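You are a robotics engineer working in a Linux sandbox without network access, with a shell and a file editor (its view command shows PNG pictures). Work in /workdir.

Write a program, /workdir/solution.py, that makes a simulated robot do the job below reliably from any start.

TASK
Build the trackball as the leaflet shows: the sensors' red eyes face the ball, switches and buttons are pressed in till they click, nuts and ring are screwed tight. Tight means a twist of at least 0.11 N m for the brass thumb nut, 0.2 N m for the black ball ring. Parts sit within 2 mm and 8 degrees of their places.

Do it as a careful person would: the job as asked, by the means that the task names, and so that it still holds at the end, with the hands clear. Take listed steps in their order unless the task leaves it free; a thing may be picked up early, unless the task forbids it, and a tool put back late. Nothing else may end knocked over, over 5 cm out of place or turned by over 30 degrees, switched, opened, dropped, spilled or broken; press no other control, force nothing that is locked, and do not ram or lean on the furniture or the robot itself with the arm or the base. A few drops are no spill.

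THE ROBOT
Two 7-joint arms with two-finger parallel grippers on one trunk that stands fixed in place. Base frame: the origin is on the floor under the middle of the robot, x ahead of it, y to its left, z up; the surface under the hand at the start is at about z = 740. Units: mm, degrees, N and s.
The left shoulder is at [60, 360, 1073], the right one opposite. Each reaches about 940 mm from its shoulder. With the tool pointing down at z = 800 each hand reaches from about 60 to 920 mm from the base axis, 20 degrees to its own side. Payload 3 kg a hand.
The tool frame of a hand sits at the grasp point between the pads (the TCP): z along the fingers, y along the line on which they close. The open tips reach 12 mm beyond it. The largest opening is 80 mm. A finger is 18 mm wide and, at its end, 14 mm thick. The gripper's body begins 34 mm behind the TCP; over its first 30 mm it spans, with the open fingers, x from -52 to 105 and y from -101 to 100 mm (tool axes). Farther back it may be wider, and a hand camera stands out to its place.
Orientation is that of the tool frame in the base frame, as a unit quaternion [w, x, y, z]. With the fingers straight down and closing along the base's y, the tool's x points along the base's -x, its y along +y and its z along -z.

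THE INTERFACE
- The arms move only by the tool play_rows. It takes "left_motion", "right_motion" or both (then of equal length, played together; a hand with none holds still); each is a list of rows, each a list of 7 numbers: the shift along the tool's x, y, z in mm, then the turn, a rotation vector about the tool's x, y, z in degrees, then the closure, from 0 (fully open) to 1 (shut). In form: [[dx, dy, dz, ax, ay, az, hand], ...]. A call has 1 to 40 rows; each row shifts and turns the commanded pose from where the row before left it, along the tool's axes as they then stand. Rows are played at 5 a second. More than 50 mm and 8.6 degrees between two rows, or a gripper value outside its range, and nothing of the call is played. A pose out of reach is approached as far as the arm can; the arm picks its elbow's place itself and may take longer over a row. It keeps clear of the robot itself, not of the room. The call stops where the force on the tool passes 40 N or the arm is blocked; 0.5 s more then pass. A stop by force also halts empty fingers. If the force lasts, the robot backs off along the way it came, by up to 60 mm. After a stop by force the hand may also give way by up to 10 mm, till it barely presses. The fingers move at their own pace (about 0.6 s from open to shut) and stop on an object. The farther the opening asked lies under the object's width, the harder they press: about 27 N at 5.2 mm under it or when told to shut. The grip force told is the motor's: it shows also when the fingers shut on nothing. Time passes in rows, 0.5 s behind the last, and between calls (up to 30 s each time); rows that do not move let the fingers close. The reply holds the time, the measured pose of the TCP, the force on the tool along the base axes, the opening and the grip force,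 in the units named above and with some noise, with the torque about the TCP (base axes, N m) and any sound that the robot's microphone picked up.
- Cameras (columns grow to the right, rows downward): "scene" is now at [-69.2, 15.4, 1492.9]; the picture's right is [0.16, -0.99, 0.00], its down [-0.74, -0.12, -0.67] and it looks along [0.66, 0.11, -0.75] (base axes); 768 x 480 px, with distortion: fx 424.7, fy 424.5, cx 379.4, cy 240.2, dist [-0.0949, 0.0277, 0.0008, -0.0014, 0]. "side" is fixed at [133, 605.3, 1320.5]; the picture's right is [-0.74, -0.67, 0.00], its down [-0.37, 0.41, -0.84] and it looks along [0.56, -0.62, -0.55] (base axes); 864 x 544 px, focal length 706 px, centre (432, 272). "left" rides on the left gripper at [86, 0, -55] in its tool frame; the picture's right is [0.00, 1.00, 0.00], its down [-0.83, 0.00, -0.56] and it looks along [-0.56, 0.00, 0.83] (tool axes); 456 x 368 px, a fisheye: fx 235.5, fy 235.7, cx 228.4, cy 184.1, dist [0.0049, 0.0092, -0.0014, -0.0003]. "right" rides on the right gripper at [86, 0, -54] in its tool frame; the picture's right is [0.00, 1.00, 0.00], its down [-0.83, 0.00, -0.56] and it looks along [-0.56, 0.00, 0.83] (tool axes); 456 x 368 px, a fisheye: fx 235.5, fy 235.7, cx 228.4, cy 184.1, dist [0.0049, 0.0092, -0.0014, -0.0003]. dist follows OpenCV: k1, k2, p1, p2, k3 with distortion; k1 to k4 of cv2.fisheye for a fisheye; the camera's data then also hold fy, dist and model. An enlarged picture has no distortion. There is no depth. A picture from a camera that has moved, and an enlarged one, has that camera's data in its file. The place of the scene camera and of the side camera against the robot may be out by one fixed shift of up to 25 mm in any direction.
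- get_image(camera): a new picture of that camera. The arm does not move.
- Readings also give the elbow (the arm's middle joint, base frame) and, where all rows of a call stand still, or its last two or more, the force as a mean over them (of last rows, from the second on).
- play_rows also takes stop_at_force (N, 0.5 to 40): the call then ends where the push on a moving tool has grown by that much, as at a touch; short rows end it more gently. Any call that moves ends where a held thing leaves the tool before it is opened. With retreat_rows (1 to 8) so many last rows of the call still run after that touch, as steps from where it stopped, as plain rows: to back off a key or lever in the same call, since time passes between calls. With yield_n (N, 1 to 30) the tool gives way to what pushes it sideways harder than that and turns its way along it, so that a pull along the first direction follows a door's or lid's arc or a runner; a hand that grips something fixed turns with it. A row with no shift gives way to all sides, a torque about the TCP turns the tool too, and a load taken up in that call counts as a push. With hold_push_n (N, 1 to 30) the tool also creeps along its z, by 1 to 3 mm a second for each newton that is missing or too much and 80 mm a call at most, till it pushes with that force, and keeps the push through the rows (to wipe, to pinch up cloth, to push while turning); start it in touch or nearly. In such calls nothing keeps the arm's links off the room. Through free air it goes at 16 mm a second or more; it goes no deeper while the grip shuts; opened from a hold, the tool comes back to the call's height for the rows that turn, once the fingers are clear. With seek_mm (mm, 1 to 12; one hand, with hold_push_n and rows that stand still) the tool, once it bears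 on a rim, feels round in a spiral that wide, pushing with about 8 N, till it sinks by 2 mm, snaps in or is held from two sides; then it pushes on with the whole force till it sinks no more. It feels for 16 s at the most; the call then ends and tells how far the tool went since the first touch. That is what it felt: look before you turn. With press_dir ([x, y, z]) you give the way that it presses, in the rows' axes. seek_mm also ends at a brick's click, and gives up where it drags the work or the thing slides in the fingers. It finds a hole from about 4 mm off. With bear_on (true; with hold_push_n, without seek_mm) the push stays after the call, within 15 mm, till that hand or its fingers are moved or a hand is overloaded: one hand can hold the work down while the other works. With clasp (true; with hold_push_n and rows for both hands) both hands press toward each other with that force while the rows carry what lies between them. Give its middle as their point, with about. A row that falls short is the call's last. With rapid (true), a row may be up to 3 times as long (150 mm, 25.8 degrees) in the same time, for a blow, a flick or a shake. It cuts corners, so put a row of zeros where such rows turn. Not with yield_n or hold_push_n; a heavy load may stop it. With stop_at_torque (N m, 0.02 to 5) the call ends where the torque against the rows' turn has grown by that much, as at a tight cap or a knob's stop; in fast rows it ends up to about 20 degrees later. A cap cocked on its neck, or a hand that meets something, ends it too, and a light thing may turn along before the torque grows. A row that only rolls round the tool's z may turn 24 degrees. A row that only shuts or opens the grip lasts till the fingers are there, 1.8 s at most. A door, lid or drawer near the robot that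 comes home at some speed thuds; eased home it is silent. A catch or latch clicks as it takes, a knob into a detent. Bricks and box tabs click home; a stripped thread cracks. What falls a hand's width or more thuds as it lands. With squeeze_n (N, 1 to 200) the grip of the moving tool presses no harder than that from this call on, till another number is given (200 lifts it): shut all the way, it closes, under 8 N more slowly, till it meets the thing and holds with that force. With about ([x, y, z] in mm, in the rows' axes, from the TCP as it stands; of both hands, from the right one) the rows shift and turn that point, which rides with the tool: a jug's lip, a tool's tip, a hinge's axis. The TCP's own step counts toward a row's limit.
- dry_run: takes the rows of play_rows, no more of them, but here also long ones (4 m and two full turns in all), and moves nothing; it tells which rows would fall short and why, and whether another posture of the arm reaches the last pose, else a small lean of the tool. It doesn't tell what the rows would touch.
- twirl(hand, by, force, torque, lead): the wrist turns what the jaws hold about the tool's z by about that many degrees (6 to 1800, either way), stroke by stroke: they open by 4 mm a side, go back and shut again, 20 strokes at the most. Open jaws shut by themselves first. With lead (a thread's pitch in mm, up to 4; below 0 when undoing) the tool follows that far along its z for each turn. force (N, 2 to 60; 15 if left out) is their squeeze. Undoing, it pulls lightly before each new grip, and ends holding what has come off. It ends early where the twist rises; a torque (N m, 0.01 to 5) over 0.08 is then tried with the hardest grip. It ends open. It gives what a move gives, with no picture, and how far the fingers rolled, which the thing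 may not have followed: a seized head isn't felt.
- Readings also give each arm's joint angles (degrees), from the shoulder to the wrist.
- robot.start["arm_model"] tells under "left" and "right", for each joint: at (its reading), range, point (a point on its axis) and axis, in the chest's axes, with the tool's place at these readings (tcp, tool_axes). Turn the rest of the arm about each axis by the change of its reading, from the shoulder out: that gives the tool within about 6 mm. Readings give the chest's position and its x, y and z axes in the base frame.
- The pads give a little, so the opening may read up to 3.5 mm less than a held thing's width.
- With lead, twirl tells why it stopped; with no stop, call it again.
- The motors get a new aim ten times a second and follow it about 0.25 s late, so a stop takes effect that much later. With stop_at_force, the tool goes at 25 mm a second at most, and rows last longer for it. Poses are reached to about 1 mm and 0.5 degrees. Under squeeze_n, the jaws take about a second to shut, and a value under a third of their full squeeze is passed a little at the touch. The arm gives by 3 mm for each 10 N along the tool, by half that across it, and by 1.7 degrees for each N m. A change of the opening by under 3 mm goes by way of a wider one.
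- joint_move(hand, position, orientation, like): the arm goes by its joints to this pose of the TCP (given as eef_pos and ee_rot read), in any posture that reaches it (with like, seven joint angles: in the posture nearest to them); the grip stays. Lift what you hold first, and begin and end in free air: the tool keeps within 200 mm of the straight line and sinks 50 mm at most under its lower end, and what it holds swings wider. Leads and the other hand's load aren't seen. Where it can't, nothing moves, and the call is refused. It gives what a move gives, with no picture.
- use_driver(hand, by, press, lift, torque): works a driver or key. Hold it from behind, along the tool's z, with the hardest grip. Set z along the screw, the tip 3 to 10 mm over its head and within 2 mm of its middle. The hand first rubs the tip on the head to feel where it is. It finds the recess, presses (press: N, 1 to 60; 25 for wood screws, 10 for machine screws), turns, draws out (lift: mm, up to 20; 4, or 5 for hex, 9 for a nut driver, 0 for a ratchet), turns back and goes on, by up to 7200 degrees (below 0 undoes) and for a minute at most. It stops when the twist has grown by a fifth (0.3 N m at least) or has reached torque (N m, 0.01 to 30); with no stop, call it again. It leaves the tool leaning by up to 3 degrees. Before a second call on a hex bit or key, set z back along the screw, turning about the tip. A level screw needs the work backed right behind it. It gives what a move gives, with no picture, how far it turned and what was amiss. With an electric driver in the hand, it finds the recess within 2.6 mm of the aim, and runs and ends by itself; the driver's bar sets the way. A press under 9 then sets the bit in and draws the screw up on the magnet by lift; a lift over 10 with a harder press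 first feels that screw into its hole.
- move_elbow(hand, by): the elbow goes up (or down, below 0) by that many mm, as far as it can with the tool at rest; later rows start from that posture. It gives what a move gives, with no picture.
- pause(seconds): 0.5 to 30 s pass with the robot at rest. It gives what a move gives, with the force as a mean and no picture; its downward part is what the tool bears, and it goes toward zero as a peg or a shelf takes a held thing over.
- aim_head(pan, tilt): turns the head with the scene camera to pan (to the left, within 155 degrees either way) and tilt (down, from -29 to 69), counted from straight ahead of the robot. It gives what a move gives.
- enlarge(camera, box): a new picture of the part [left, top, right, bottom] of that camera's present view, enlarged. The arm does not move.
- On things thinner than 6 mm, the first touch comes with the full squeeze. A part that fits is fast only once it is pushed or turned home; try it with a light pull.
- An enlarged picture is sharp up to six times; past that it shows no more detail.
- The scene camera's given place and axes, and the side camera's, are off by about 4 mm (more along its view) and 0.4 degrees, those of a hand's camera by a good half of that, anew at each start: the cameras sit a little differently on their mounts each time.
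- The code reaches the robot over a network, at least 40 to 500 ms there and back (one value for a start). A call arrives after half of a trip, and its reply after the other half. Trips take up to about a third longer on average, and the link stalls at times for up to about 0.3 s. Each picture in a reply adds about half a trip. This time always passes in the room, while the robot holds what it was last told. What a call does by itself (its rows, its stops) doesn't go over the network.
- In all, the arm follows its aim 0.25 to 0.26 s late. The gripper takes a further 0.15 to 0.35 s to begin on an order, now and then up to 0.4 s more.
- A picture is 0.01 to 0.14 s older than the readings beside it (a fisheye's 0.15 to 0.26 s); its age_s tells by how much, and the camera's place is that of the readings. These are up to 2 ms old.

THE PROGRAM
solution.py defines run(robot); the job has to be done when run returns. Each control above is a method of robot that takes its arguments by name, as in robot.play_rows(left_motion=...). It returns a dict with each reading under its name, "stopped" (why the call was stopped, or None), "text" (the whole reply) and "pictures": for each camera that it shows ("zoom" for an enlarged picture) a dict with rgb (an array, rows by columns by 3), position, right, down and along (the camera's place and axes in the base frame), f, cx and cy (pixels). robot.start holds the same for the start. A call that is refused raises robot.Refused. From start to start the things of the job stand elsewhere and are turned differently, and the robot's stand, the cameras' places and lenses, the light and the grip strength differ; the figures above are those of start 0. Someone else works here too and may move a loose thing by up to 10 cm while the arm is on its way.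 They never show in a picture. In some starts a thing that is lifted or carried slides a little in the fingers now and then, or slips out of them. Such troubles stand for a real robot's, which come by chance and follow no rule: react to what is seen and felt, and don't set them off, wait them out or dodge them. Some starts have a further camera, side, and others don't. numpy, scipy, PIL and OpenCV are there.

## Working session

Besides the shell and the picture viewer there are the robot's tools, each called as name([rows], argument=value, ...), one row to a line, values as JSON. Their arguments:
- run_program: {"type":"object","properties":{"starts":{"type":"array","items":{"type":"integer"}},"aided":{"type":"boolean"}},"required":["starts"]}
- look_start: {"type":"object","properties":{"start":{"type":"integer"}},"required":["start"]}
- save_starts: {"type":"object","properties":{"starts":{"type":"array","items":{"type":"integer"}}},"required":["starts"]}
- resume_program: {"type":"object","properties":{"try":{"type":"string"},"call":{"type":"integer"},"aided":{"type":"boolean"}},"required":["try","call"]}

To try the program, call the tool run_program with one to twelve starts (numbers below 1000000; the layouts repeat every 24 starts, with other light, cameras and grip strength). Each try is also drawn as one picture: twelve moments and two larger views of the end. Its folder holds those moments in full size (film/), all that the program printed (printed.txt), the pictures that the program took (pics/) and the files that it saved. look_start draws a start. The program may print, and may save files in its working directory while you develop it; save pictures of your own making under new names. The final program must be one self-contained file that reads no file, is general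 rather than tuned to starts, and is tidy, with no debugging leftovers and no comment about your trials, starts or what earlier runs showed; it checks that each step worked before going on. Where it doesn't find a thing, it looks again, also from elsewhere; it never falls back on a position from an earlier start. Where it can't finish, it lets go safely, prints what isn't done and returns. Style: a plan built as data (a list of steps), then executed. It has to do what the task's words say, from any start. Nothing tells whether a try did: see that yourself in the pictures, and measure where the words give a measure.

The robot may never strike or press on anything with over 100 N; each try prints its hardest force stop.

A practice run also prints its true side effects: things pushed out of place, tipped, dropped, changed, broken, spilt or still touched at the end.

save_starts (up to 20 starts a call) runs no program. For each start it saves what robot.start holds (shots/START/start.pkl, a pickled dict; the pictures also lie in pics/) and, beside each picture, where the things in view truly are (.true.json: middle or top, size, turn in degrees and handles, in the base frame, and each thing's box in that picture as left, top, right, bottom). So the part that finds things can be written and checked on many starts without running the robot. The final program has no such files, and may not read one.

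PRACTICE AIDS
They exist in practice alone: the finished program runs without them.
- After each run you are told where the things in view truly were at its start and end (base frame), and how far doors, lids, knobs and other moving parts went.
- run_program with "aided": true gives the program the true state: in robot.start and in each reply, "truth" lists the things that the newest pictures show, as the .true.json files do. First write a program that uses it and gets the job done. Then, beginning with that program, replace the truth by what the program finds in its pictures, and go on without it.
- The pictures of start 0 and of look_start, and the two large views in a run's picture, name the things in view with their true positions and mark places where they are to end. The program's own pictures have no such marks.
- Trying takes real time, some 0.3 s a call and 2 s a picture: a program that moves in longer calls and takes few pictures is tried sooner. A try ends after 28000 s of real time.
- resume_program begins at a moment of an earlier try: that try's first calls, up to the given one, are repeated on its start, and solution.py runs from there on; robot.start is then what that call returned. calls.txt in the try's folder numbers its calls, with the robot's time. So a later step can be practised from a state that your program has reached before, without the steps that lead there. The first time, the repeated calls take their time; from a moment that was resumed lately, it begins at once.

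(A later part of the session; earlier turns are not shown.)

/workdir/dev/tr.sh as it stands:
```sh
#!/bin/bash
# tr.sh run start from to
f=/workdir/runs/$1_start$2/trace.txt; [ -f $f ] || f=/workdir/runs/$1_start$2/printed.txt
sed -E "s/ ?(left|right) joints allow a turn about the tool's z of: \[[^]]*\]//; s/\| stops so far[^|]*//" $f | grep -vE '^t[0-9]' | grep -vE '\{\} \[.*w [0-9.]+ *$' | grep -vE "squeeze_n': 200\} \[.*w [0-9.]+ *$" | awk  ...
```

run_program(starts=[0,1,2,3,4,5,6,7,8,9,10,11], aided=true)

```text
start 0: the program ran to its end; ended at 462 s after 241 calls; force stops 0; side effects: none; picture: runs/021_start0/film.png
truly, at the start (base frame, mm): steel roller middle [568.0, 138.0, 759.0], turned -90.0 degrees; steel roller middle [616.0, 138.0, 759.0], turned -90.0 degrees; steel roller middle [664.0, 138.0, 759.0], turned -90.0 degrees; blue sensor middle [745.0, -107.0, 757.0], turned -140.0 degrees; blue sensor middle [644.0, -209.0, 757.0], turned 175.0 degrees; grey scroll wheel middle [732.0, 138.0, 763.0], turned -90.0 degrees; trackball cover middle [603.0, -110.0, 762.0], turned 89.0 degrees; yellow ball middle [792.0, 195.0, 769.0], turned -137.0 degrees; teal click switch middle [495.0, 189.0, 749.0], turned -169.0 degrees; teal click switch middle [704.0, 339.0, 749.0], turned 129.0 degrees; brass thumb nut middle [566.0, 180.0, 756.0], turned 80.0 degrees; brass thumb nut middle [593.0, -210.0, 756.0], turned -56.0 degrees; brass thumb nut middle [741.0, -11.0, 756.0], turned 1.0 degrees; black ball ring middle [760.0, -166.0, 752.0], turned -90.0 degrees; red button middle [397.0, 170.0, 749.0], turned -17.0 degrees; red button middle [498.0, 286.0, 749.0], turned -108.0 degrees
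truly, at the end (base frame, mm): steel roller middle [640.0, 2.0, 771.0], turned 134.0 degrees; steel roller middle [649.0, 37.0, 769.0], turned 30.0 degrees; steel roller middle [680.0, 20.0, 769.0], turned -90.0 degrees; blue sensor middle [745.0, -107.0, 757.0], turned -140.0 degrees; blue sensor middle [644.0, -209.0, 757.0], turned 175.0 degrees; grey scroll wheel middle [732.0, 138.0, 763.0], turned -90.0 degrees; trackball cover middle [406.0, -106.0, 755.0], turned 105.0 degrees; yellow ball middle [792.0, 195.0, 769.0], turned -137.0 degrees; teal click switch middle [495.0, 189.0, 749.0], turned -169.0 degrees; teal click switch middle [704.0, 339.0, 749.0], turned 129.0 degrees; brass thumb nut middle [566.0, 180.0, 756.0], turned 80.0 degrees; brass thumb nut middle [593.0, -210.0, 756.0], turned -56.0 degrees; brass thumb nut middle [741.0, -11.0, 756.0], turned 1.0 degrees; black ball ring middle [760.0, -166.0, 752.0], turned -90.0 degrees; red button middle [397.0, 170.0, 749.0], turned -17.0 degrees; red button middle [498.0, 286.0, 749.0], turned -108.0 degrees
t45 roller 1: injected drop
t134 roller 2: injected drop
t228 roller 3: injected drop
t328 roller 3: there is no room to grip the roller
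t361 roller 3: there is no room to grip the roller
t394 roller 3: there is no room to grip the roller
t426 roller 3: there is no room to grip the roller
t457 roller 3: there is no room to grip the roller
t462 Not done: roller 3, sensor 1, sensor 2, scroll wheel, switch 1, switch 2, look over the inside, cover, thumb nut 1, thumb nut 2, thumb nut 3, ball, ball ring, button 1, button 2, look over the trackball

start 1: the program ran to its end; ended at 1615 s after 789 calls; force stops 0; side effects: none; picture: runs/021_start1/film.png
truly, at the start (base frame, mm): steel roller middle [568.0, 138.0, 759.0], turned -90.0 degrees; steel roller middle [616.0, 138.0, 759.0], turned -90.0 degrees; steel roller middle [664.0, 138.0, 759.0], turned -90.0 degrees; blue sensor middle [493.0, 69.0, 750.0], turned 81.0 degrees; blue sensor middle [779.0, 61.0, 757.0], turned 30.0 degrees; grey scroll wheel middle [732.0, 138.0, 763.0], turned -90.0 degrees; trackball cover middle [518.0, -115.0, 761.0], turned -105.0 degrees; yellow ball middle [776.0, 258.0, 769.0], turned 177.0 degrees; teal click switch middle [697.0, 320.0, 749.0], turned 110.0 degrees; teal click switch middle [664.0, 262.0, 755.0], turned -68.0 degrees; brass thumb nut middle [775.0, 173.0, 756.0], turned -154.0 degrees; brass thumb nut middle [730.0, 178.0, 756.0], turned -88.0 degrees; brass thumb nut middle [610.0, -216.0, 756.0], turned 129.0 degrees; black ball ring middle [680.0, -190.0, 752.0], turned -87.0 degrees; red button middle [495.0, 362.0, 749.0], turned -139.0 degrees; red button middle [508.0, 22.0, 754.0], turned 42.0 degrees
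truly, at the end (base frame, mm): steel roller middle [648.0, 38.0, 769.0], turned -150.0 degrees; steel roller middle [648.0, 2.0, 769.0], turned -30.0 degrees; steel roller middle [680.0, 20.0, 769.0], turned -90.0 degrees; blue sensor middle [677.0, -12.0, 769.0], turned -150.0 degrees; blue sensor middle [677.0, 52.0, 769.0], turned -30.0 degrees; grey scroll wheel middle [599.0, 20.0, 776.0], turned -89.0 degrees; trackball cover middle [633.0, 21.0, 774.0], turned -90.0 degrees; yellow ball middle [659.0, 20.0, 786.0], turned 161.0 degrees; teal click switch middle [599.0, -10.0, 768.0], turned 91.0 degrees; teal click switch middle [599.0, 50.0, 768.0], turned -90.0 degrees; brass thumb nut middle [699.0, 58.0, 794.0], turned -85.0 degrees; brass thumb nut middle [566.0, 20.0, 794.0], turned 10.0 degrees; brass thumb nut middle [699.0, -18.0, 794.0], turned -131.0 degrees; black ball ring middle [659.0, 21.0, 790.0], turned -10.0 degrees; red button middle [599.0, -9.0, 786.0], turned 124.0 degrees; red button middle [599.0, 51.0, 786.0], turned 12.0 degrees
t96 roller 2: injected drop
t330 sensor 2: injected drop
t443 scroll wheel: injected drop
t591 switch 2: injected drop
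t1116 thumb nut 3: it stopped 2.2 mm short of its seat
t1449 button 1: injected drop
t1615 The trackball is built.

start 2: the program ran to its end; ended at 1557 s after 884 calls; force stops 0; side effects: none; picture: runs/021_start2/film.png
truly, at the start (base frame, mm): steel roller middle [568.0, 138.0, 759.0], turned -90.0 degrees; steel roller middle [616.0, 138.0, 759.0], turned -90.0 degrees; steel roller middle [664.0, 138.0, 759.0], turned -90.0 degrees; blue sensor middle [634.0, -71.0, 757.0], turned -127.0 degrees; blue sensor middle [617.0, -170.0, 757.0], turned -15.0 degrees; grey scroll wheel middle [732.0, 138.0, 763.0], turned -90.0 degrees; trackball cover middle [524.0, -144.0, 762.0], turned -180.0 degrees; yellow ball middle [702.0, 278.0, 769.0], turned 68.0 degrees; teal click switch middle [762.0, 184.0, 755.0], turned -64.0 degrees; teal click switch middle [662.0, 188.0, 755.0], turned 93.0 degrees; brass thumb nut middle [785.0, -165.0, 756.0], turned 31.0 degrees; brass thumb nut middle [743.0, -223.0, 756.0], turned 102.0 degrees; brass thumb nut middle [490.0, -9.0, 749.0], turned 79.0 degrees; black ball ring middle [717.0, -109.0, 752.0], turned -48.0 degrees; red button middle [576.0, 328.0, 749.0], turned 27.0 degrees; red button middle [758.0, 18.0, 756.0], turned -42.0 degrees
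truly, at the end (base frame, mm): steel roller middle [650.0, 4.0, 769.0], turned -29.0 degrees; steel roller middle [650.0, 41.0, 769.0], turned -150.0 degrees; steel roller middle [681.0, 23.0, 769.0], turned -90.0 degrees; blue sensor middle [678.0, 54.0, 769.0], turned -30.0 degrees; blue sensor middle [679.0, -9.0, 769.0], turned -150.0 degrees; grey scroll wheel middle [600.0, 22.0, 776.0], turned -90.0 degrees; trackball cover middle [634.0, 23.0, 774.0], turned -90.0 degrees; yellow ball middle [660.0, 23.0, 786.0], turned 53.0 degrees; teal click switch middle [600.0, -8.0, 768.0], turned -89.0 degrees; teal click switch middle [600.0, 52.0, 768.0], turned 90.0 degrees; brass thumb nut middle [700.0, 61.0, 794.0], turned -82.0 degrees; brass thumb nut middle [700.0, -15.0, 794.0], turned -150.0 degrees; brass thumb nut middle [567.0, 22.0, 794.0], turned 140.0 degrees; black ball ring middle [660.0, 23.0, 790.0], turned -3.0 degrees; red button middle [600.0, -8.0, 786.0], turned 9.0 degrees; red button middle [600.0, 52.0, 786.0], turned 32.0 degrees
t42 roller 1: injected drop
t177 roller 3: injected drop
t260 sensor 1: injected drop
t355 sensor 2: injected drop
t388 sensor 2: there is no room to grip the sensor
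t419 sensor 2: there is no room to grip the sensor
t451 sensor 2: there is no room to grip the sensor
t546 switch 1: injected drop
t611 switch 2: the switch is no longer where it was
t696 cover: injected drop
t950 thumb nut 2: injected drop
t1282 ball: injected drop
t1431 button 1: injected drop
t1557 The trackball is built.

start 3: the program ran to its end; ended at 292 s after 153 calls; force stops 0; side effects: none; picture: runs/021_start3/film.png
truly, at the start (base frame, mm): steel roller middle [568.0, 38.0, 759.0], turned -90.0 degrees; steel roller middle [616.0, 38.0, 759.0], turned -90.0 degrees; steel roller middle [664.0, 38.0, 759.0], turned -90.0 degrees; blue sensor middle [500.0, 23.0, 749.0], turned 2.0 degrees; blue sensor middle [695.0, 62.0, 757.0], turned 70.0 degrees; grey scroll wheel middle [732.0, 38.0, 763.0], turned -90.0 degrees; trackball cover middle [618.0, -230.0, 762.0], turned -90.0 degrees; yellow ball middle [497.0, 140.0, 762.0], turned -114.0 degrees; teal click switch middle [477.0, 29.0, 749.0], turned -73.0 degrees; teal click switch middle [731.0, 90.0, 755.0], turned 47.0 degrees; brass thumb nut middle [799.0, -53.0, 756.0], turned 38.0 degrees; brass thumb nut middle [608.0, -328.0, 756.0], turned 140.0 degrees; brass thumb nut middle [799.0, -119.0, 756.0], turned -92.0 degrees; black ball ring middle [768.0, -293.0, 752.0], turned -124.0 degrees; red button middle [538.0, 217.0, 749.0], turned 138.0 degrees; red button middle [635.0, 254.0, 749.0], turned -53.0 degrees
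truly, at the end (base frame, mm): steel roller middle [568.0, 38.0, 759.0], turned -90.0 degrees; steel roller middle [660.0, 11.0, 759.0], turned 50.0 degrees; steel roller middle [679.0, -79.0, 769.0], turned -90.0 degrees; blue sensor middle [500.0, 23.0, 749.0], turned 2.0 degrees; blue sensor middle [695.0, 62.0, 757.0], turned 70.0 degrees; grey scroll wheel middle [732.0, 38.0, 763.0], turned -90.0 degrees; trackball cover middle [618.0, -230.0, 762.0], turned -90.0 degrees; yellow ball middle [497.0, 140.0, 762.0], turned -114.0 degrees; teal click switch middle [477.0, 29.0, 749.0], turned -73.0 degrees; teal click switch middle [731.0, 90.0, 755.0], turned 47.0 degrees; brass thumb nut middle [799.0, -53.0, 756.0], turned 38.0 degrees; brass thumb nut middle [608.0, -328.0, 756.0], turned 140.0 degrees; brass thumb nut middle [799.0, -119.0, 756.0], turned -92.0 degrees; black ball ring middle [768.0, -293.0, 752.0], turned -125.0 degrees; red button middle [538.0, 217.0, 749.0], turned 138.0 degrees; red button middle [635.0, 254.0, 749.0], turned -53.0 degrees
t106 roller 2: injected drop
t142 roller 2: there is no room to grip the roller
t177 roller 2: there is no room to grip the roller
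t212 roller 2: there is no room to grip the roller
t248 roller 2: there is no room to grip the roller
t282 roller 2: there is no room to grip the roller
t292 Not done: roller 2, roller 3, sensor 1, sensor 2, scroll wheel, switch 1, switch 2, look over the inside, cover, thumb nut 1, thumb nut 2, thumb nut 3, ball, ball ring, button 1, button 2, look over the trackball

start 4: the program ran to its end; ended at 359 s after 214 calls; force stops 0; side effects: none; picture: runs/021_start4/film.png
truly, at the start (base frame, mm): steel roller middle [568.0, 138.0, 759.0], turned -90.0 degrees; steel roller middle [616.0, 138.0, 759.0], turned -90.0 degrees; steel roller middle [664.0, 138.0, 759.0], turned -90.0 degrees; blue sensor middle [497.0, 142.0, 750.0], turned 6.0 degrees; blue sensor middle [724.0, -96.0, 757.0], turned -88.0 degrees; grey scroll wheel middle [732.0, 138.0, 763.0], turned -90.0 degrees; trackball cover middle [529.0, -141.0, 762.0], turned -28.0 degrees; yellow ball middle [491.0, 270.0, 762.0], turned -131.0 degrees; teal click switch middle [674.0, 180.0, 755.0], turned -143.0 degrees; teal click switch middle [701.0, 356.0, 749.0], turned 149.0 degrees; brass thumb nut middle [694.0, -201.0, 756.0], turned -12.0 degrees; brass thumb nut middle [783.0, 25.0, 756.0], turned 162.0 degrees; brass thumb nut middle [644.0, -87.0, 756.0], turned 38.0 degrees; black ball ring middle [774.0, -201.0, 752.0], turned -79.0 degrees; red button middle [511.0, 71.0, 752.0], turned 109.0 degrees; red button middle [783.0, 231.0, 756.0], turned -138.0 degrees
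truly, at the end (base frame, mm): steel roller middle [648.0, 2.0, 769.0], turned -30.0 degrees; steel roller middle [648.0, 38.0, 769.0], turned 30.0 degrees; steel roller middle [680.0, 20.0, 769.0], turned -90.0 degrees; blue sensor middle [657.0, 25.0, 769.0], turned 148.0 degrees; blue sensor middle [677.0, 52.0, 769.0], turned -30.0 degrees; grey scroll wheel middle [732.0, 138.0, 763.0], turned -90.0 degrees; trackball cover middle [529.0, -141.0, 762.0], turned -28.0 degrees; yellow ball middle [491.0, 270.0, 762.0], turned -131.0 degrees; teal click switch middle [674.0, 180.0, 755.0], turned -143.0 degrees; teal click switch middle [701.0, 356.0, 749.0], turned 149.0 degrees; brass thumb nut middle [694.0, -201.0, 756.0], turned -12.0 degrees; brass thumb nut middle [783.0, 25.0, 756.0], turned 162.0 degrees; brass thumb nut middle [644.0, -87.0, 756.0], turned 38.0 degrees; black ball ring middle [774.0, -201.0, 752.0], turned -79.0 degrees; red button middle [511.0, 71.0, 752.0], turned 109.0 degrees; red button middle [783.0, 231.0, 756.0], turned -138.0 degrees
t44 roller 1: injected drop
t215 sensor 2: injected drop
t243 sensor 2: there is no room to grip the sensor
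t270 sensor 2: there is no room to grip the sensor
t297 sensor 2: there is no room to grip the sensor
t323 sensor 2: there is no room to grip the sensor
t353 sensor 2: there is no room to grip the sensor
t359 Not done: sensor 2, scroll wheel, switch 1, switch 2, look over the inside, cover, thumb nut 1, thumb nut 2, thumb nut 3, ball, ball ring, button 1, button 2, look over the trackball

start 5: the program ran to its end; ended at 233 s after 112 calls; force stops 0; side effects: none; picture: runs/021_start5/film.png
truly, at the start (base frame, mm): steel roller middle [568.0, 38.0, 759.0], turned -90.0 degrees; steel roller middle [616.0, 38.0, 759.0], turned -90.0 degrees; steel roller middle [664.0, 38.0, 759.0], turned -90.0 degrees; blue sensor middle [806.0, -150.0, 757.0], turned -68.0 degrees; blue sensor middle [804.0, -47.0, 757.0], turned 153.0 degrees; grey scroll wheel middle [732.0, 38.0, 763.0], turned -90.0 degrees; trackball cover middle [528.0, -266.0, 762.0], turned 113.0 degrees; yellow ball middle [506.0, 210.0, 762.0], turned 85.0 degrees; teal click switch middle [450.0, 93.0, 749.0], turned -65.0 degrees; teal click switch middle [659.0, 233.0, 749.0], turned -139.0 degrees; brass thumb nut middle [740.0, -120.0, 756.0], turned 2.0 degrees; brass thumb nut middle [735.0, -152.0, 756.0], turned -84.0 degrees; brass thumb nut middle [766.0, -20.0, 756.0], turned -177.0 degrees; black ball ring middle [747.0, -253.0, 752.0], turned -90.0 degrees; red button middle [660.0, 125.0, 758.0], turned -90.0 degrees; red button middle [653.0, 181.0, 758.0], turned 49.0 degrees
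truly, at the end (base frame, mm): steel roller middle [568.0, 38.0, 759.0], turned -90.0 degrees; steel roller middle [616.0, 38.0, 759.0], turned -90.0 degrees; steel roller middle [685.0, -76.0, 771.0], turned -46.0 degrees; blue sensor middle [806.0, -150.0, 757.0], turned -68.0 degrees; blue sensor middle [804.0, -47.0, 757.0], turned 153.0 degrees; grey scroll wheel middle [732.0, 38.0, 763.0], turned -90.0 degrees; trackball cover middle [528.0, -266.0, 762.0], turned 113.0 degrees; yellow ball middle [506.0, 210.0, 762.0], turned 85.0 degrees; teal click switch middle [450.0, 93.0, 749.0], turned -65.0 degrees; teal click switch middle [659.0, 233.0, 749.0], turned -139.0 degrees; brass thumb nut middle [740.0, -120.0, 756.0], turned 2.0 degrees; brass thumb nut middle [735.0, -152.0, 756.0], turned -84.0 degrees; brass thumb nut middle [766.0, -20.0, 756.0], turned -177.0 degrees; black ball ring middle [747.0, -253.0, 752.0], turned -90.0 degrees; red button middle [660.0, 125.0, 758.0], turned -90.0 degrees; red button middle [653.0, 181.0, 758.0], turned 49.0 degrees
t48 roller 1: injected drop
t86 roller 1: there is no room to grip the roller
t120 roller 1: there is no room to grip the roller
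t156 roller 1: there is no room to grip the roller
t190 roller 1: there is no room to grip the roller
t227 roller 1: there is no room to grip the roller
t232 Not done: roller 1, roller 2, roller 3, sensor 1, sensor 2, scroll wheel, switch 1, switch 2, look over the inside, cover, thumb nut 1, thumb nut 2, thumb nut 3, ball, ball ring, button 1, button 2, look over the trackball

start 6: the program ran to its end; ended at 488 s after 233 calls; force stops 0; side effects: none; picture: runs/021_start6/film.png
truly, at the start (base frame, mm): steel roller middle [568.0, 38.0, 759.0], turned -90.0 degrees; steel roller middle [616.0, 38.0, 759.0], turned -90.0 degrees; steel roller middle [664.0, 38.0, 759.0], turned -90.0 degrees; blue sensor middle [749.0, 173.0, 757.0], turned -22.0 degrees; blue sensor middle [525.0, 25.0, 757.0], turned -113.0 degrees; grey scroll wheel middle [732.0, 38.0, 763.0], turned -90.0 degrees; trackball cover middle [591.0, -212.0, 762.0], turned 87.0 degrees; yellow ball middle [550.0, 115.0, 769.0], turned -62.0 degrees; teal click switch middle [548.0, 176.0, 755.0], turned -107.0 degrees; teal click switch middle [748.0, -8.0, 755.0], turned -165.0 degrees; brass thumb nut middle [799.0, 85.0, 756.0], turned 21.0 degrees; brass thumb nut middle [805.0, -95.0, 756.0], turned 93.0 degrees; brass thumb nut middle [497.0, -91.0, 749.0], turned 141.0 degrees; black ball ring middle [765.0, -295.0, 752.0], turned 164.0 degrees; red button middle [788.0, 131.0, 756.0], turned 14.0 degrees; red button middle [700.0, 219.0, 749.0], turned -90.0 degrees
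truly, at the end (base frame, mm): steel roller middle [649.0, -63.0, 769.0], turned -150.0 degrees; steel roller middle [680.0, -79.0, 769.0], turned -90.0 degrees; steel roller middle [694.0, 20.0, 754.0], turned 92.0 degrees; blue sensor middle [749.0, 173.0, 757.0], turned -22.0 degrees; blue sensor middle [525.0, 25.0, 757.0], turned -113.0 degrees; grey scroll wheel middle [456.0, 119.0, 754.0], turned -90.0 degrees; trackball cover middle [591.0, -212.0, 762.0], turned 87.0 degrees; yellow ball middle [550.0, 115.0, 769.0], turned -62.0 degrees; teal click switch middle [548.0, 176.0, 755.0], turned -107.0 degrees; teal click switch middle [748.0, -8.0, 755.0], turned -165.0 degrees; brass thumb nut middle [799.0, 85.0, 756.0], turned 21.0 degrees; brass thumb nut middle [805.0, -95.0, 756.0], turned 93.0 degrees; brass thumb nut middle [497.0, -91.0, 749.0], turned 141.0 degrees; black ball ring middle [765.0, -295.0, 752.0], turned 164.0 degrees; red button middle [788.0, 131.0, 756.0], turned 14.0 degrees; red button middle [700.0, 219.0, 749.0], turned -90.0 degrees
t50 roller 1: injected drop
t143 roller 2: injected drop
t278 roller 3: there is no room to grip the roller
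t319 roller 3: there is no room to grip the roller
t359 roller 3: there is no room to grip the roller
t397 roller 3: there is no room to grip the roller
t439 roller 3: there is no room to grip the roller
t479 roller 3: there is no room to grip the roller
t488 Not done: roller 3, sensor 1, sensor 2, scroll wheel, switch 1, switch 2, look over the inside, cover, thumb nut 1, thumb nut 2, thumb nut 3, ball, ball ring, button 1, button 2, look over the trackball

start 7: the program ran to its end; ended at 605 s after 320 calls; force stops 0; side effects: none; picture: runs/021_start7/film.png
truly, at the start (base frame, mm): steel roller middle [568.0, 238.0, 759.0], turned -90.0 degrees; steel roller middle [616.0, 238.0, 759.0], turned -90.0 degrees; steel roller middle [664.0, 238.0, 759.0], turned -90.0 degrees; blue sensor middle [744.0, -135.0, 757.0], turned 177.0 degrees; blue sensor middle [650.0, 198.0, 757.0], turned 81.0 degrees; grey scroll wheel middle [732.0, 238.0, 763.0], turned -90.0 degrees; trackball cover middle [568.0, -7.0, 762.0], turned 87.0 degrees; yellow ball middle [501.0, 423.0, 762.0], turned -48.0 degrees; teal click switch middle [751.0, 163.0, 755.0], turned -45.0 degrees; teal click switch middle [500.0, 156.0, 749.0], turned 142.0 degrees; brass thumb nut middle [728.0, 42.0, 756.0], turned 131.0 degrees; brass thumb nut middle [738.0, 80.0, 756.0], turned -126.0 degrees; brass thumb nut middle [656.0, -121.0, 756.0], turned -124.0 degrees; black ball ring middle [760.0, -66.0, 752.0], turned -90.0 degrees; red button middle [505.0, 297.0, 749.0], turned 59.0 degrees; red button middle [501.0, 219.0, 754.0], turned 88.0 degrees
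truly, at the end (base frame, mm): steel roller middle [648.0, 102.0, 769.0], turned -31.0 degrees; steel roller middle [648.0, 137.0, 769.0], turned -150.0 degrees; steel roller middle [679.0, 119.0, 769.0], turned 89.0 degrees; blue sensor middle [677.0, 87.0, 769.0], turned -150.0 degrees; blue sensor middle [678.0, 151.0, 769.0], turned -30.0 degrees; grey scroll wheel middle [732.0, 239.0, 763.0], turned -90.0 degrees; trackball cover middle [568.0, -7.0, 762.0], turned 87.0 degrees; yellow ball middle [501.0, 423.0, 762.0], turned -48.0 degrees; teal click switch middle [751.0, 163.0, 755.0], turned -45.0 degrees; teal click switch middle [500.0, 156.0, 749.0], turned 142.0 degrees; brass thumb nut middle [728.0, 42.0, 756.0], turned 131.0 degrees; brass thumb nut middle [738.0, 80.0, 756.0], turned -126.0 degrees; brass thumb nut middle [656.0, -121.0, 756.0], turned -124.0 degrees; black ball ring middle [760.0, -66.0, 752.0], turned -90.0 degrees; red button middle [505.0, 297.0, 749.0], turned 59.0 degrees; red button middle [501.0, 219.0, 754.0], turned 88.0 degrees
t50 roller 1: injected drop
t290 sensor 2: injected drop
t496 scroll wheel: the right hand was stopped: stopped in row 17 (right hand): the arm was blocked; the commanded pose is now the measured one
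t498 scroll wheel: the right hand was stopped: stopped in row 3 (right hand): the arm was blocked; the commanded pose is now the measured one
t516 scroll wheel: the right hand was stopped: stopped in row 10 (right hand): the arm was blocked; the commanded pose is now the measured one
t534 scroll wheel: the right hand was stopped: stopped in row 10 (right hand): the arm was blocked; the commanded pose is now the measured one
t551 scroll wheel: the right hand was stopped: stopped in row 11 (right hand): the arm was blocked; the commanded pose is now the measured one
t598 scroll wheel: injected drop
t604 Not done: scroll wheel, switch 1, switch 2, look over the inside, cover, thumb nut 1, thumb nut 2, thumb nut 3, ball, ball ring, button 1, button 2, look over the trackball

start 8: the program ran to its end; ended at 299 s after 155 calls; force stops 0; side effects: none; picture: runs/021_start8/film.png
truly, at the start (base frame, mm): steel roller middle [568.0, 38.0, 759.0], turned -90.0 degrees; steel roller middle [616.0, 38.0, 759.0], turned -90.0 degrees; steel roller middle [664.0, 38.0, 759.0], turned -90.0 degrees; blue sensor middle [503.0, -131.0, 744.0], turned 62.0 degrees; blue sensor middle [707.0, -180.0, 757.0], turned 68.0 degrees; grey scroll wheel middle [732.0, 38.0, 763.0], turned -90.0 degrees; trackball cover middle [545.0, -231.0, 762.0], turned 84.0 degrees; yellow ball middle [660.0, 198.0, 773.0], turned -95.0 degrees; teal click switch middle [530.0, -98.0, 755.0], turned -45.0 degrees; teal click switch middle [470.0, -24.0, 749.0], turned -119.0 degrees; brass thumb nut middle [737.0, -117.0, 756.0], turned 77.0 degrees; brass thumb nut middle [764.0, -190.0, 756.0], turned -90.0 degrees; brass thumb nut middle [777.0, -102.0, 756.0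], turned -4.0 degrees; black ball ring middle [760.0, -266.0, 752.0], turned -90.0 degrees; red button middle [511.0, 176.0, 752.0], turned 176.0 degrees; red button middle [745.0, 176.0, 756.0], turned -179.0 degrees
truly, at the end (base frame, mm): steel roller middle [568.0, 38.0, 759.0], turned -90.0 degrees; steel roller middle [677.0, -5.0, 754.0], turned 44.0 degrees; steel roller middle [679.0, -79.0, 769.0], turned -90.0 degrees; blue sensor middle [503.0, -131.0, 744.0], turned 62.0 degrees; blue sensor middle [707.0, -180.0, 757.0], turned 68.0 degrees; grey scroll wheel middle [732.0, 38.0, 763.0], turned -90.0 degrees; trackball cover middle [545.0, -231.0, 762.0], turned 84.0 degrees; yellow ball middle [660.0, 198.0, 773.0], turned -95.0 degrees; teal click switch middle [530.0, -98.0, 755.0], turned -45.0 degrees; teal click switch middle [470.0, -24.0, 749.0], turned -119.0 degrees; brass thumb nut middle [737.0, -117.0, 756.0], turned 77.0 degrees; brass thumb nut middle [764.0, -190.0, 756.0], turned -90.0 degrees; brass thumb nut middle [777.0, -102.0, 756.0], turned -4.0 degrees; black ball ring middle [760.0, -266.0, 752.0], turned -90.0 degrees; red button middle [511.0, 176.0, 752.0], turned 176.0 degrees; red button middle [745.0, 176.0, 756.0], turned -179.0 degrees
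t92 roller 2: injected drop
t132 roller 2: there is no room to grip the roller
t171 roller 2: there is no room to grip the roller
t212 roller 2: there is no room to grip the roller
t252 roller 2: there is no room to grip the roller
t289 roller 2: there is no room to grip the roller
t299 Not done: roller 2, roller 3, sensor 1, sensor 2, scroll wheel, switch 1, switch 2, look over the inside, cover, thumb nut 1, thumb nut 2, thumb nut 3, ball, ball ring, button 1, button 2, look over the trackball

start 9: the program ran to its end; ended at 346 s after 158 calls; force stops 0; side effects: none; picture: runs/021_start9/film.png
truly, at the start (base frame, mm): steel roller middle [618.0, 238.0, 759.0], turned -90.0 degrees; steel roller middle [666.0, 238.0, 759.0], turned -90.0 degrees; steel roller middle [714.0, 238.0, 759.0], turned -90.0 degrees; blue sensor middle [585.0, 274.0, 757.0], turned -126.0 degrees; blue sensor middle [784.0, 18.0, 757.0], turned -57.0 degrees; grey scroll wheel middle [782.0, 238.0, 763.0], turned -90.0 degrees; trackball cover middle [668.0, -30.0, 762.0], turned -90.0 degrees; yellow ball middle [649.0, 366.0, 769.0], turned -37.0 degrees; teal click switch middle [434.0, 311.0, 749.0], turned -93.0 degrees; teal click switch middle [750.0, 473.0, 749.0], turned 20.0 degrees; brass thumb nut middle [609.0, -114.0, 756.0], turned 38.0 degrees; brass thumb nut middle [688.0, -116.0, 756.0], turned -111.0 degrees; brass thumb nut middle [834.0, 99.0, 756.0], turned -63.0 degrees; black ball ring middle [800.0, -76.0, 752.0], turned -122.0 degrees; red button middle [809.0, 381.0, 757.0], turned -135.0 degrees; red button middle [555.0, 118.0, 753.0], turned 85.0 degrees
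truly, at the end (base frame, mm): steel roller middle [618.0, 238.0, 759.0], turned -90.0 degrees; steel roller middle [666.0, 238.0, 759.0], turned -90.0 degrees; steel roller middle [714.0, 238.0, 759.0], turned -90.0 degrees; blue sensor middle [585.0, 274.0, 757.0], turned -126.0 degrees; blue sensor middle [784.0, 18.0, 757.0], turned -57.0 degrees; grey scroll wheel middle [782.0, 238.0, 763.0], turned -90.0 degrees; trackball cover middle [668.0, -30.0, 762.0], turned -90.0 degrees; yellow ball middle [649.0, 366.0, 769.0], turned -37.0 degrees; teal click switch middle [434.0, 311.0, 749.0], turned -93.0 degrees; teal click switch middle [750.0, 473.0, 749.0], turned 20.0 degrees; brass thumb nut middle [609.0, -114.0, 756.0], turned 38.0 degrees; brass thumb nut middle [688.0, -116.0, 756.0], turned -111.0 degrees; brass thumb nut middle [834.0, 99.0, 756.0], turned -63.0 degrees; black ball ring middle [800.0, -76.0, 752.0], turned -122.0 degrees; red button middle [809.0, 381.0, 757.0], turned -135.0 degrees; red button middle [555.0, 118.0, 753.0], turned 85.0 degrees
t58 roller 1: there is no room to grip the roller
t112 roller 1: there is no room to grip the roller
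t170 roller 1: there is no room to grip the roller
t228 roller 1: there is no room to grip the roller
t288 roller 1: there is no room to grip the roller
t339 roller 1: there is no room to grip the roller
t346 Not done: roller 1, roller 2, roller 3, sensor 1, sensor 2, scroll wheel, switch 1, switch 2, look over the inside, cover, thumb nut 1, thumb nut 2, thumb nut 3, ball, ball ring, button 1, button 2, look over the trackball

start 10: the program ran to its end; ended at 289 s after 153 calls; force stops 0; side effects: none; picture: runs/021_start10/film.png
truly, at the start (base frame, mm): steel roller middle [568.0, 38.0, 759.0], turned -90.0 degrees; steel roller middle [616.0, 38.0, 759.0], turned -90.0 degrees; steel roller middle [664.0, 38.0, 759.0], turned -90.0 degrees; blue sensor middle [796.0, -43.0, 757.0], turned -39.0 degrees; blue sensor middle [792.0, -334.0, 757.0], turned -109.0 degrees; grey scroll wheel middle [732.0, 38.0, 763.0], turned -90.0 degrees; trackball cover middle [618.0, -230.0, 762.0], turned -90.0 degrees; yellow ball middle [504.0, 27.0, 762.0], turned -106.0 degrees; teal click switch middle [751.0, 170.0, 755.0], turned -138.0 degrees; teal click switch middle [513.0, 215.0, 749.0], turned -115.0 degrees; brass thumb nut middle [496.0, -101.0, 749.0], turned -63.0 degrees; brass thumb nut middle [592.0, -7.0, 756.0], turned 91.0 degrees; brass thumb nut middle [789.0, -192.0, 756.0], turned 9.0 degrees; black ball ring middle [780.0, -265.0, 752.0], turned -7.0 degrees; red button middle [432.0, 60.0, 749.0], turned -110.0 degrees; red button middle [506.0, 107.0, 749.0], turned 109.0 degrees
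truly, at the end (base frame, mm): steel roller middle [568.0, 38.0, 759.0], turned -90.0 degrees; steel roller middle [616.0, 38.0, 759.0], turned -90.0 degrees; steel roller middle [692.0, 12.0, 754.0], turned 72.0 degrees; blue sensor middle [796.0, -43.0, 757.0], turned -39.0 degrees; blue sensor middle [792.0, -334.0, 757.0], turned -109.0 degrees; grey scroll wheel middle [407.0, -32.0, 754.0], turned -120.0 degrees; trackball cover middle [618.0, -230.0, 762.0], turned -90.0 degrees; yellow ball middle [504.0, 27.0, 762.0], turned -106.0 degrees; teal click switch middle [751.0, 170.0, 755.0], turned -138.0 degrees; teal click switch middle [513.0, 215.0, 749.0], turned -115.0 degrees; brass thumb nut middle [496.0, -101.0, 749.0], turned -63.0 degrees; brass thumb nut middle [592.0, -7.0, 756.0], turned 91.0 degrees; brass thumb nut middle [789.0, -192.0, 756.0], turned 9.0 degrees; black ball ring middle [780.0, -265.0, 752.0], turned -7.0 degrees; red button middle [432.0, 60.0, 749.0], turned -110.0 degrees; red button middle [506.0, 107.0, 749.0], turned 109.0 degrees
t48 roller 1: injected drop
t126 roller 1: there is no room to grip the roller
t166 roller 1: there is no room to grip the roller
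t203 roller 1: there is no room to grip the roller
t244 roller 1: there is no room to grip the roller
t282 roller 1: there is no room to grip the roller
t289 Not done: roller 1, roller 2, roller 3, sensor 1, sensor 2, scroll wheel, switch 1, switch 2, look over the inside, cover, thumb nut 1, thumb nut 2, thumb nut 3, ball, ball ring, button 1, button 2, look over the trackball

start 11: the program ran to its end; ended at 351 s after 180 calls; force stops 0; side effects: none; picture: runs/021_start11/film.png
truly, at the start (base frame, mm): steel roller middle [568.0, 38.0, 759.0], turned -90.0 degrees; steel roller middle [616.0, 38.0, 759.0], turned -90.0 degrees; steel roller middle [664.0, 38.0, 759.0], turned -90.0 degrees; blue sensor middle [804.0, -159.0, 757.0], turned 81.0 degrees; blue sensor middle [608.0, -7.0, 757.0], turned 72.0 degrees; grey scroll wheel middle [732.0, 38.0, 763.0], turned -90.0 degrees; trackball cover middle [539.0, -246.0, 762.0], turned -133.0 degrees; yellow ball middle [491.0, 79.0, 762.0], turned -138.0 degrees; teal click switch middle [512.0, -129.0, 752.0], turned -22.0 degrees; teal click switch middle [679.0, -165.0, 755.0], turned 22.0 degrees; brass thumb nut middle [751.0, -99.0, 756.0], turned 83.0 degrees; brass thumb nut middle [703.0, -230.0, 756.0], turned -156.0 degrees; brass thumb nut middle [508.0, -58.0, 749.0], turned 91.0 degrees; black ball ring middle [740.0, -293.0, 752.0], turned 87.0 degrees; red button middle [596.0, 241.0, 749.0], turned 52.0 degrees; red button middle [644.0, 217.0, 749.0], turned -92.0 degrees
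truly, at the end (base frame, mm): steel roller middle [622.0, -54.0, 769.0], turned -166.0 degrees; steel roller middle [649.0, -62.0, 769.0], turned -148.0 degrees; steel roller middle [680.0, -79.0, 769.0], turned -90.0 degrees; blue sensor middle [804.0, -159.0, 757.0], turned 81.0 degrees; blue sensor middle [432.0, -30.0, 750.0], turned 75.0 degrees; grey scroll wheel middle [732.0, 38.0, 763.0], turned -90.0 degrees; trackball cover middle [539.0, -246.0, 762.0], turned -133.0 degrees; yellow ball middle [491.0, 79.0, 762.0], turned -138.0 degrees; teal click switch middle [511.0, -129.0, 752.0], turned -22.0 degrees; teal click switch middle [679.0, -165.0, 755.0], turned 22.0 degrees; brass thumb nut middle [751.0, -99.0, 756.0], turned 83.0 degrees; brass thumb nut middle [703.0, -230.0, 756.0], turned -156.0 degrees; brass thumb nut middle [508.0, -58.0, 749.0], turned 91.0 degrees; black ball ring middle [740.0, -293.0, 752.0], turned 87.0 degrees; red button middle [596.0, 241.0, 749.0], turned 52.0 degrees; red button middle [644.0, 217.0, 749.0], turned -92.0 degrees
t139 roller 3: injected drop
t217 roller 3: there is no room to grip the roller
t247 roller 3: there is no room to grip the roller
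t280 roller 3: there is no room to grip the roller
t313 roller 3: there is no room to grip the roller
t346 roller 3: there is no room to grip the roller
t350 Not done: roller 3, sensor 1, sensor 2, scroll wheel, switch 1, switch 2, look over the inside, cover, thumb nut 1, thumb nut 2, thumb nut 3, ball, ball ring, button 1, button 2, look over the trackball
```

```bash
cd /workdir/dev; F='s/'"'"'//g; s/stopped in row/STOP/; s/\((left|right) hand\)//'; ./tr.sh 021 9 0 35 330 | sed -E "$F"; echo; n=$(grep -m1 "== fit scroll" ../runs/021_start7/trace.txt | sed -E 's/^\[([0-9]+).*/\1/'); ./tr.sh 021 7 $n $((n+50)) 260 | sed -E "$F"
```

```text
[12 t7] stock True [683.02 120.23 759.41  -0.     0.     0.07] [(cover, 671, -31, 0.95), (ball, 652, 367, 0.91), (ring, 804, -78, 0.96), (button, 559, 117, 0.97), (button, 812, 381, 0.7), (sensor, 587, 273, 0.77), (sensor, 788, 18, 0.56), (switch, 435, 310, 0.76), (switch, 753, 475, 0.69), (nut, 609, -112, 0.
[12 t7] == fit roller 1
[17 t40]   recognise roller 2 q0.89 [713.98 237.68 759.35] tilt 0
[21 t49]   recognise roller 2 q0.91 [666.85 238.12 759.42] tilt 0
[21 t49]   grasp None
[25 t58]   recognise roller 2 q0.92 [618.26 237.64 759.28] tilt 0
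[25 t58]   grasp None
[25 t58] !! roller 1: there is no room to grip the roller
[25 t58] == recover roller 1

[255 t491]   chassis q0.81 463 [632.71 119.61 759.24   0.04  -0.02  -0.73]
[255 t491]   sits sensor 2 True q0.95 70 [ 0.4  -0.42  0.48 -0.65 -0.27  0.29]
[255 t491] == fit scroll wheel
[256 t496]      r {} [440.1, -396.8, 954.6] F [-0.3, -0.3, -0.1] Tz -0.01 w 22.8 the right forearm leant on something, up to 15 N | STOP 17 : the arm was blocked; the commanded pose is now the measured one
[256 t496] !! scroll wheel: the right hand was stopped: STOP 17 : the arm was blocked; the commanded pose is now the measured one
[256 t496] == recover scroll wheel
[257 t498]      r {} [442.8, -395.5, 957.1] F [-0.1, -0.8, 0.4] Tz -0.02 w 69.5 the right forearm leant on something, up to 15 N | STOP 3 : the arm was blocked; the commanded pose is now the measured one
[257 t498] !! scroll wheel: the right hand was stopped: STOP 3 : the arm was blocked; the commanded pose is now the measured one
[257 t498] == recover scroll wheel
[267 t504] stock True [632.37 119.05 759.4   -0.     0.    -0.52] [(cover, 568, -6, 0.94), (ball, 501, 428, 0.77), (ring, 761, -65, 0.91), (button, 503, 219, 1.0), (button, 506, 297, 0.9), (switch, 501, 156, 0.77), (switch, 753, 166, 0.66), (nut
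[267 t504] == fit scroll wheel
[268 t516]      r {} [440.3, -398.1, 961.2] F [0.2, 0.0, -0.8] Tz 0.02 w 69.5 the right forearm leant on something, up to 20 N | STOP 10 : the arm was blocked; the commanded pose is now the measured one
[268 t516] !! scroll wheel: the right hand was stopped: STOP 10 : the arm was blocked; the commanded pose is now the measured one
[268 t516] == recover scroll wheel
[269 t519]      l {} [659.6, 330.7, 1040.5] F [-0.1, 0.4, -0.5] Tz 0.01 w 70.0 the right forearm leant on something, up to 8 N
[270 t522]      r {} [659.8, -330.3, 1039.7] F [-1.8, 0.0, 0.3] Tz 0.0 w 69.5 the right forearm leant on something, up to 6 N
[278 t522] stock True [632.85 118.88 759.4    0.     0.    -0.65] [(cover, 568, -6, 0.86), (ball, 500, 425, 0.93), (ring, 761, -64, 0.9), (button, 505, 297, 0.94), (button, 501, 218, 0.94), (switch, 501, 155, 0.84), (switch, 752, 164, 0.72), (nu
[278 t522] == fit scroll wheel
[279 t534]      r {} [443.2, -395.8, 960.7] F [-0.5, 0.1, 0.0] Tz -0.02 w 69.5 the right forearm leant on something, up to 36 N | STOP 10 : the arm was blocked; the commanded pose is now the measured one
[279 t534] !! scroll wheel: the right hand was stopped: STOP 10 : the arm was blocked; the commanded pose is now the measured one
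[279 t534] == recover scroll wheel
[280 t536]      l {} [638.9, 230.5, 1099.6] F [-0.2, -0.1, 0.0] Tz 0.01 w 70.0 the right forearm leant on something, up to 12 N
[289 t539] stock True [632.67 119.43 759.4   -0.    -0.    -0.43] [(cover, 568, -6, 0.92), (ball, 500, 426, 0.88), (ring, 762, -66, 0.91), (button, 501, 219, 1.01), (button, 505, 298, 0.96), (switch, 501, 157, 0.8), (switch, 753, 164, 0.75), (nu
[289 t539] == fit scroll wheel
[290 t551]      r {} [446.3, -394.4, 962.9] F [0.0, 0.3, -0.1] Tz -0.01 w 69.5 the right forearm leant on something, up to 21 N | STOP 11 : the arm was blocked; the commanded pose is now the measured one
[290 t551] !! scroll wheel: the right hand was stopped: STOP 11 : the arm was blocked; the commanded pose is now the measured one
[290 t551] == recover scroll wheel
[300 t557] stock True [632.87 119.14 759.4   -0.     0.    -0.57] [(cover, 569, -6, 0.94), (ball, 501, 428, 0.77), (ring, 758, -67, 0.59), (button, 503, 219, 1.0), (button, 505, 298, 0.9), (switch, 500, 156, 0.77), (switch, 753, 166, 0.66), (nut
[300 t557] == fit scroll wheel
[305 t578]   recognise wheel 2 q0.98 [731.95 238.48 762.86] tilt 0
```

```bash
cd /workdir/dev; for s in 0 1 2 3 4 5 6 7 8 9 10 11; do echo "-- $s"; grep -E "DROP|MISS|seen" ../runs/021_start$s/trace.txt | sed -E 's/^\[([0-9]+) t[0-9]+\]/\1/; s/\.0//g; s/  +/ /g' | awk '{k=$0; sub(/^[0-9]+/,"",k); if(!(k in S)){S[k]=1; printf "%s; ", $0}}' | cut -c1-900; echo; done
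```

```text
-- 0
28 DROP roller speed 40 row 0 at [664.19 137.84 8065]; 41 seen roller [568, 138, 759] tilt 11; 41 seen roller [616, 138, 759] tilt 11; 41 seen roller [665, 138, 759] tilt 5; 80 DROP roller speed 40 row 3 at [626.81 104.41 799.88]; 93 seen roller [628, 100, 754] tilt 11; 132 DROP roller speed 16 row 17 at [644.31 9.89 810.94]; 146 MISS roller [640, 2, 771] tilt 76; 205 seen roller [640, 2, 771] tilt 76; 

-- 1
51 DROP roller speed 40 row 19 at [648.66 38.1 811.8 ]; 64 seen roller [568, 138, 759] tilt 11; 64 seen roller [649, 37, 772] tilt 14; 172 DROP sensor speed 40 row 7 at [561.38 39.65 812.19]; 186 seen sensor [563, 39, 769] tilt 0; 231 DROP wheel speed 40 row 2 at [678.93 90.85 813.12]; 243 MISS wheel [681, 103, 761] tilt 35; 306 DROP switch speed 16 row 14 at [638.78 124.89 808.45]; 318 seen switch [638, 118, 755] tilt 0; 700 DROP button speed 40 row 4 at [566.29 44.96 827.44]; 710 seen button [495, 362, 749] tilt 0; 710 MISS button [598, 51, 792] tilt 42; 

-- 2
28 DROP roller speed 16 row 1 at [665.77 123.55 806.86]; 41 seen roller [568, 138, 759] tilt 11; 41 seen roller [616, 138, 759] tilt 11; 41 MISS roller [667, 113, 760] tilt 26; 108 DROP roller speed 40 row 3 at [594.35 92.8 800.1 ]; 121 MISS roller [596, 92, 754] tilt 14; 160 DROP sensor speed 40 row 0 at [6344 -71.27 811.34]; 172 seen sensor [633, -72, 757] tilt 0; 172 seen sensor [617, -170, 757] tilt 0; 212 DROP sensor speed 16 row 21 at [676.21 -12.46 812.3 ]; 224 seen sensor [677, -12, 769] tilt 0; 258 MISS button [758, 18, 756] tilt 0; 321 DROP switch speed 40 row 0 at [661.76 188.64 7984]; 333 seen switch [762, 184, 755] tilt 0; 333 seen switch [662, 188, 755] tilt 0; 420 DROP cover speed 40 row 2 at [ 533.49 -132.1 827.21]; 433 seen cover [535, -133, 762] tilt 0; 560 DROP nut speed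 16 row 10 at [758.36 -96.4 819.86]; 572 seen nut [757, -93, 756] tilt 0; 572 seen nut [743, -223, 7

-- 3
63 DROP roller speed 16 row 5 at [633.5 -17.36 803.61]; 76 seen roller [568, 38, 759] tilt 11; 76 seen roller [660, 11, 759] tilt 136; 

-- 4
28 DROP roller speed 40 row 4 at [678.36 20.49 811.8 ]; 41 seen roller [568, 138, 759] tilt 11; 41 seen roller [616, 138, 759] tilt 11; 41 MISS roller [680, 20, 769] tilt 69; 133 DROP sensor speed 16 row 20 at [645.8 14.83 8129]; 145 seen sensor [657, 25, 769] tilt 90; 160 MISS nut [783, 25, 756] tilt 0; 

-- 5
28 DROP roller speed 16 row 8 at [677.74 -78.56 811.8 ]; 41 seen roller [568, 38, 759] tilt 11; 41 seen roller [616, 38, 759] tilt 11; 41 MISS roller [685, -76, 771] tilt 130; 56 MISS nut [766, -20, 756] tilt 0; 56 seen roller [685, -76, 771] tilt 130; 

-- 6
28 DROP roller speed 40 row 1 at [669.46 -0.52 808.91]; 41 seen roller [568, 38, 759] tilt 11; 41 seen roller [616, 38, 759] tilt 11; 41 seen roller [694, 20, 754] tilt 9; 80 DROP roller speed 16 row 4 at [604. -6.57 801.86]; 93 seen roller [603, -6, 754] tilt 11; 159 MISS roller [694, 20, 754] tilt 9; 191 MISS nut [805, -95, 756] tilt 0; 208 MISS wheel [456, 119, 754] tilt 11; 

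-- 7
28 DROP roller speed 16 row 5 at [673.61 164.6 809.74]; 41 seen roller [568, 238, 759] tilt 11; 41 seen roller [616, 238, 759] tilt 11; 41 MISS roller [695, 202, 754] tilt 38; 158 DROP sensor speed 16 row 16 at [677.59 88.56 815.35]; 170 seen sensor [663, 60, 757] tilt 180; 316 DROP wheel speed 40 row 0 at [732.49 238.66 803.6 ]; 

-- 8
55 DROP roller speed 40 row 6 at [637.72 -28.59 805.94]; 69 seen roller [568, 38, 759] tilt 11; 69 MISS roller [677, -5, 754] tilt 44; 86 seen roller [677, -5, 754] tilt 44; 106 MISS nut [777, -102, 756] tilt 0; 

-- 9
142 MISS roller [666, 238, 759] tilt 11; 

-- 10
31 DROP roller speed 16 row 5 at [674.55 -34.99 810.26]; 46 seen roller [568, 38, 759] tilt 11; 46 seen roller [616, 38, 759] tilt 11; 46 seen roller [692, 12, 754] tilt 105; 

-- 11
76 DROP roller speed 16 row 12 at [622.54 -52.27 806.65]; 89 MISS roller [622, -54, 769] tilt 38; 125 MISS nut [751, -99, 756] tilt 0; 125 seen roller [622, -54, 769] tilt 38; 156 MISS ball [491, 79, 762] tilt 0; 172 MISS nut [508, -58, 749] tilt 0; 
```

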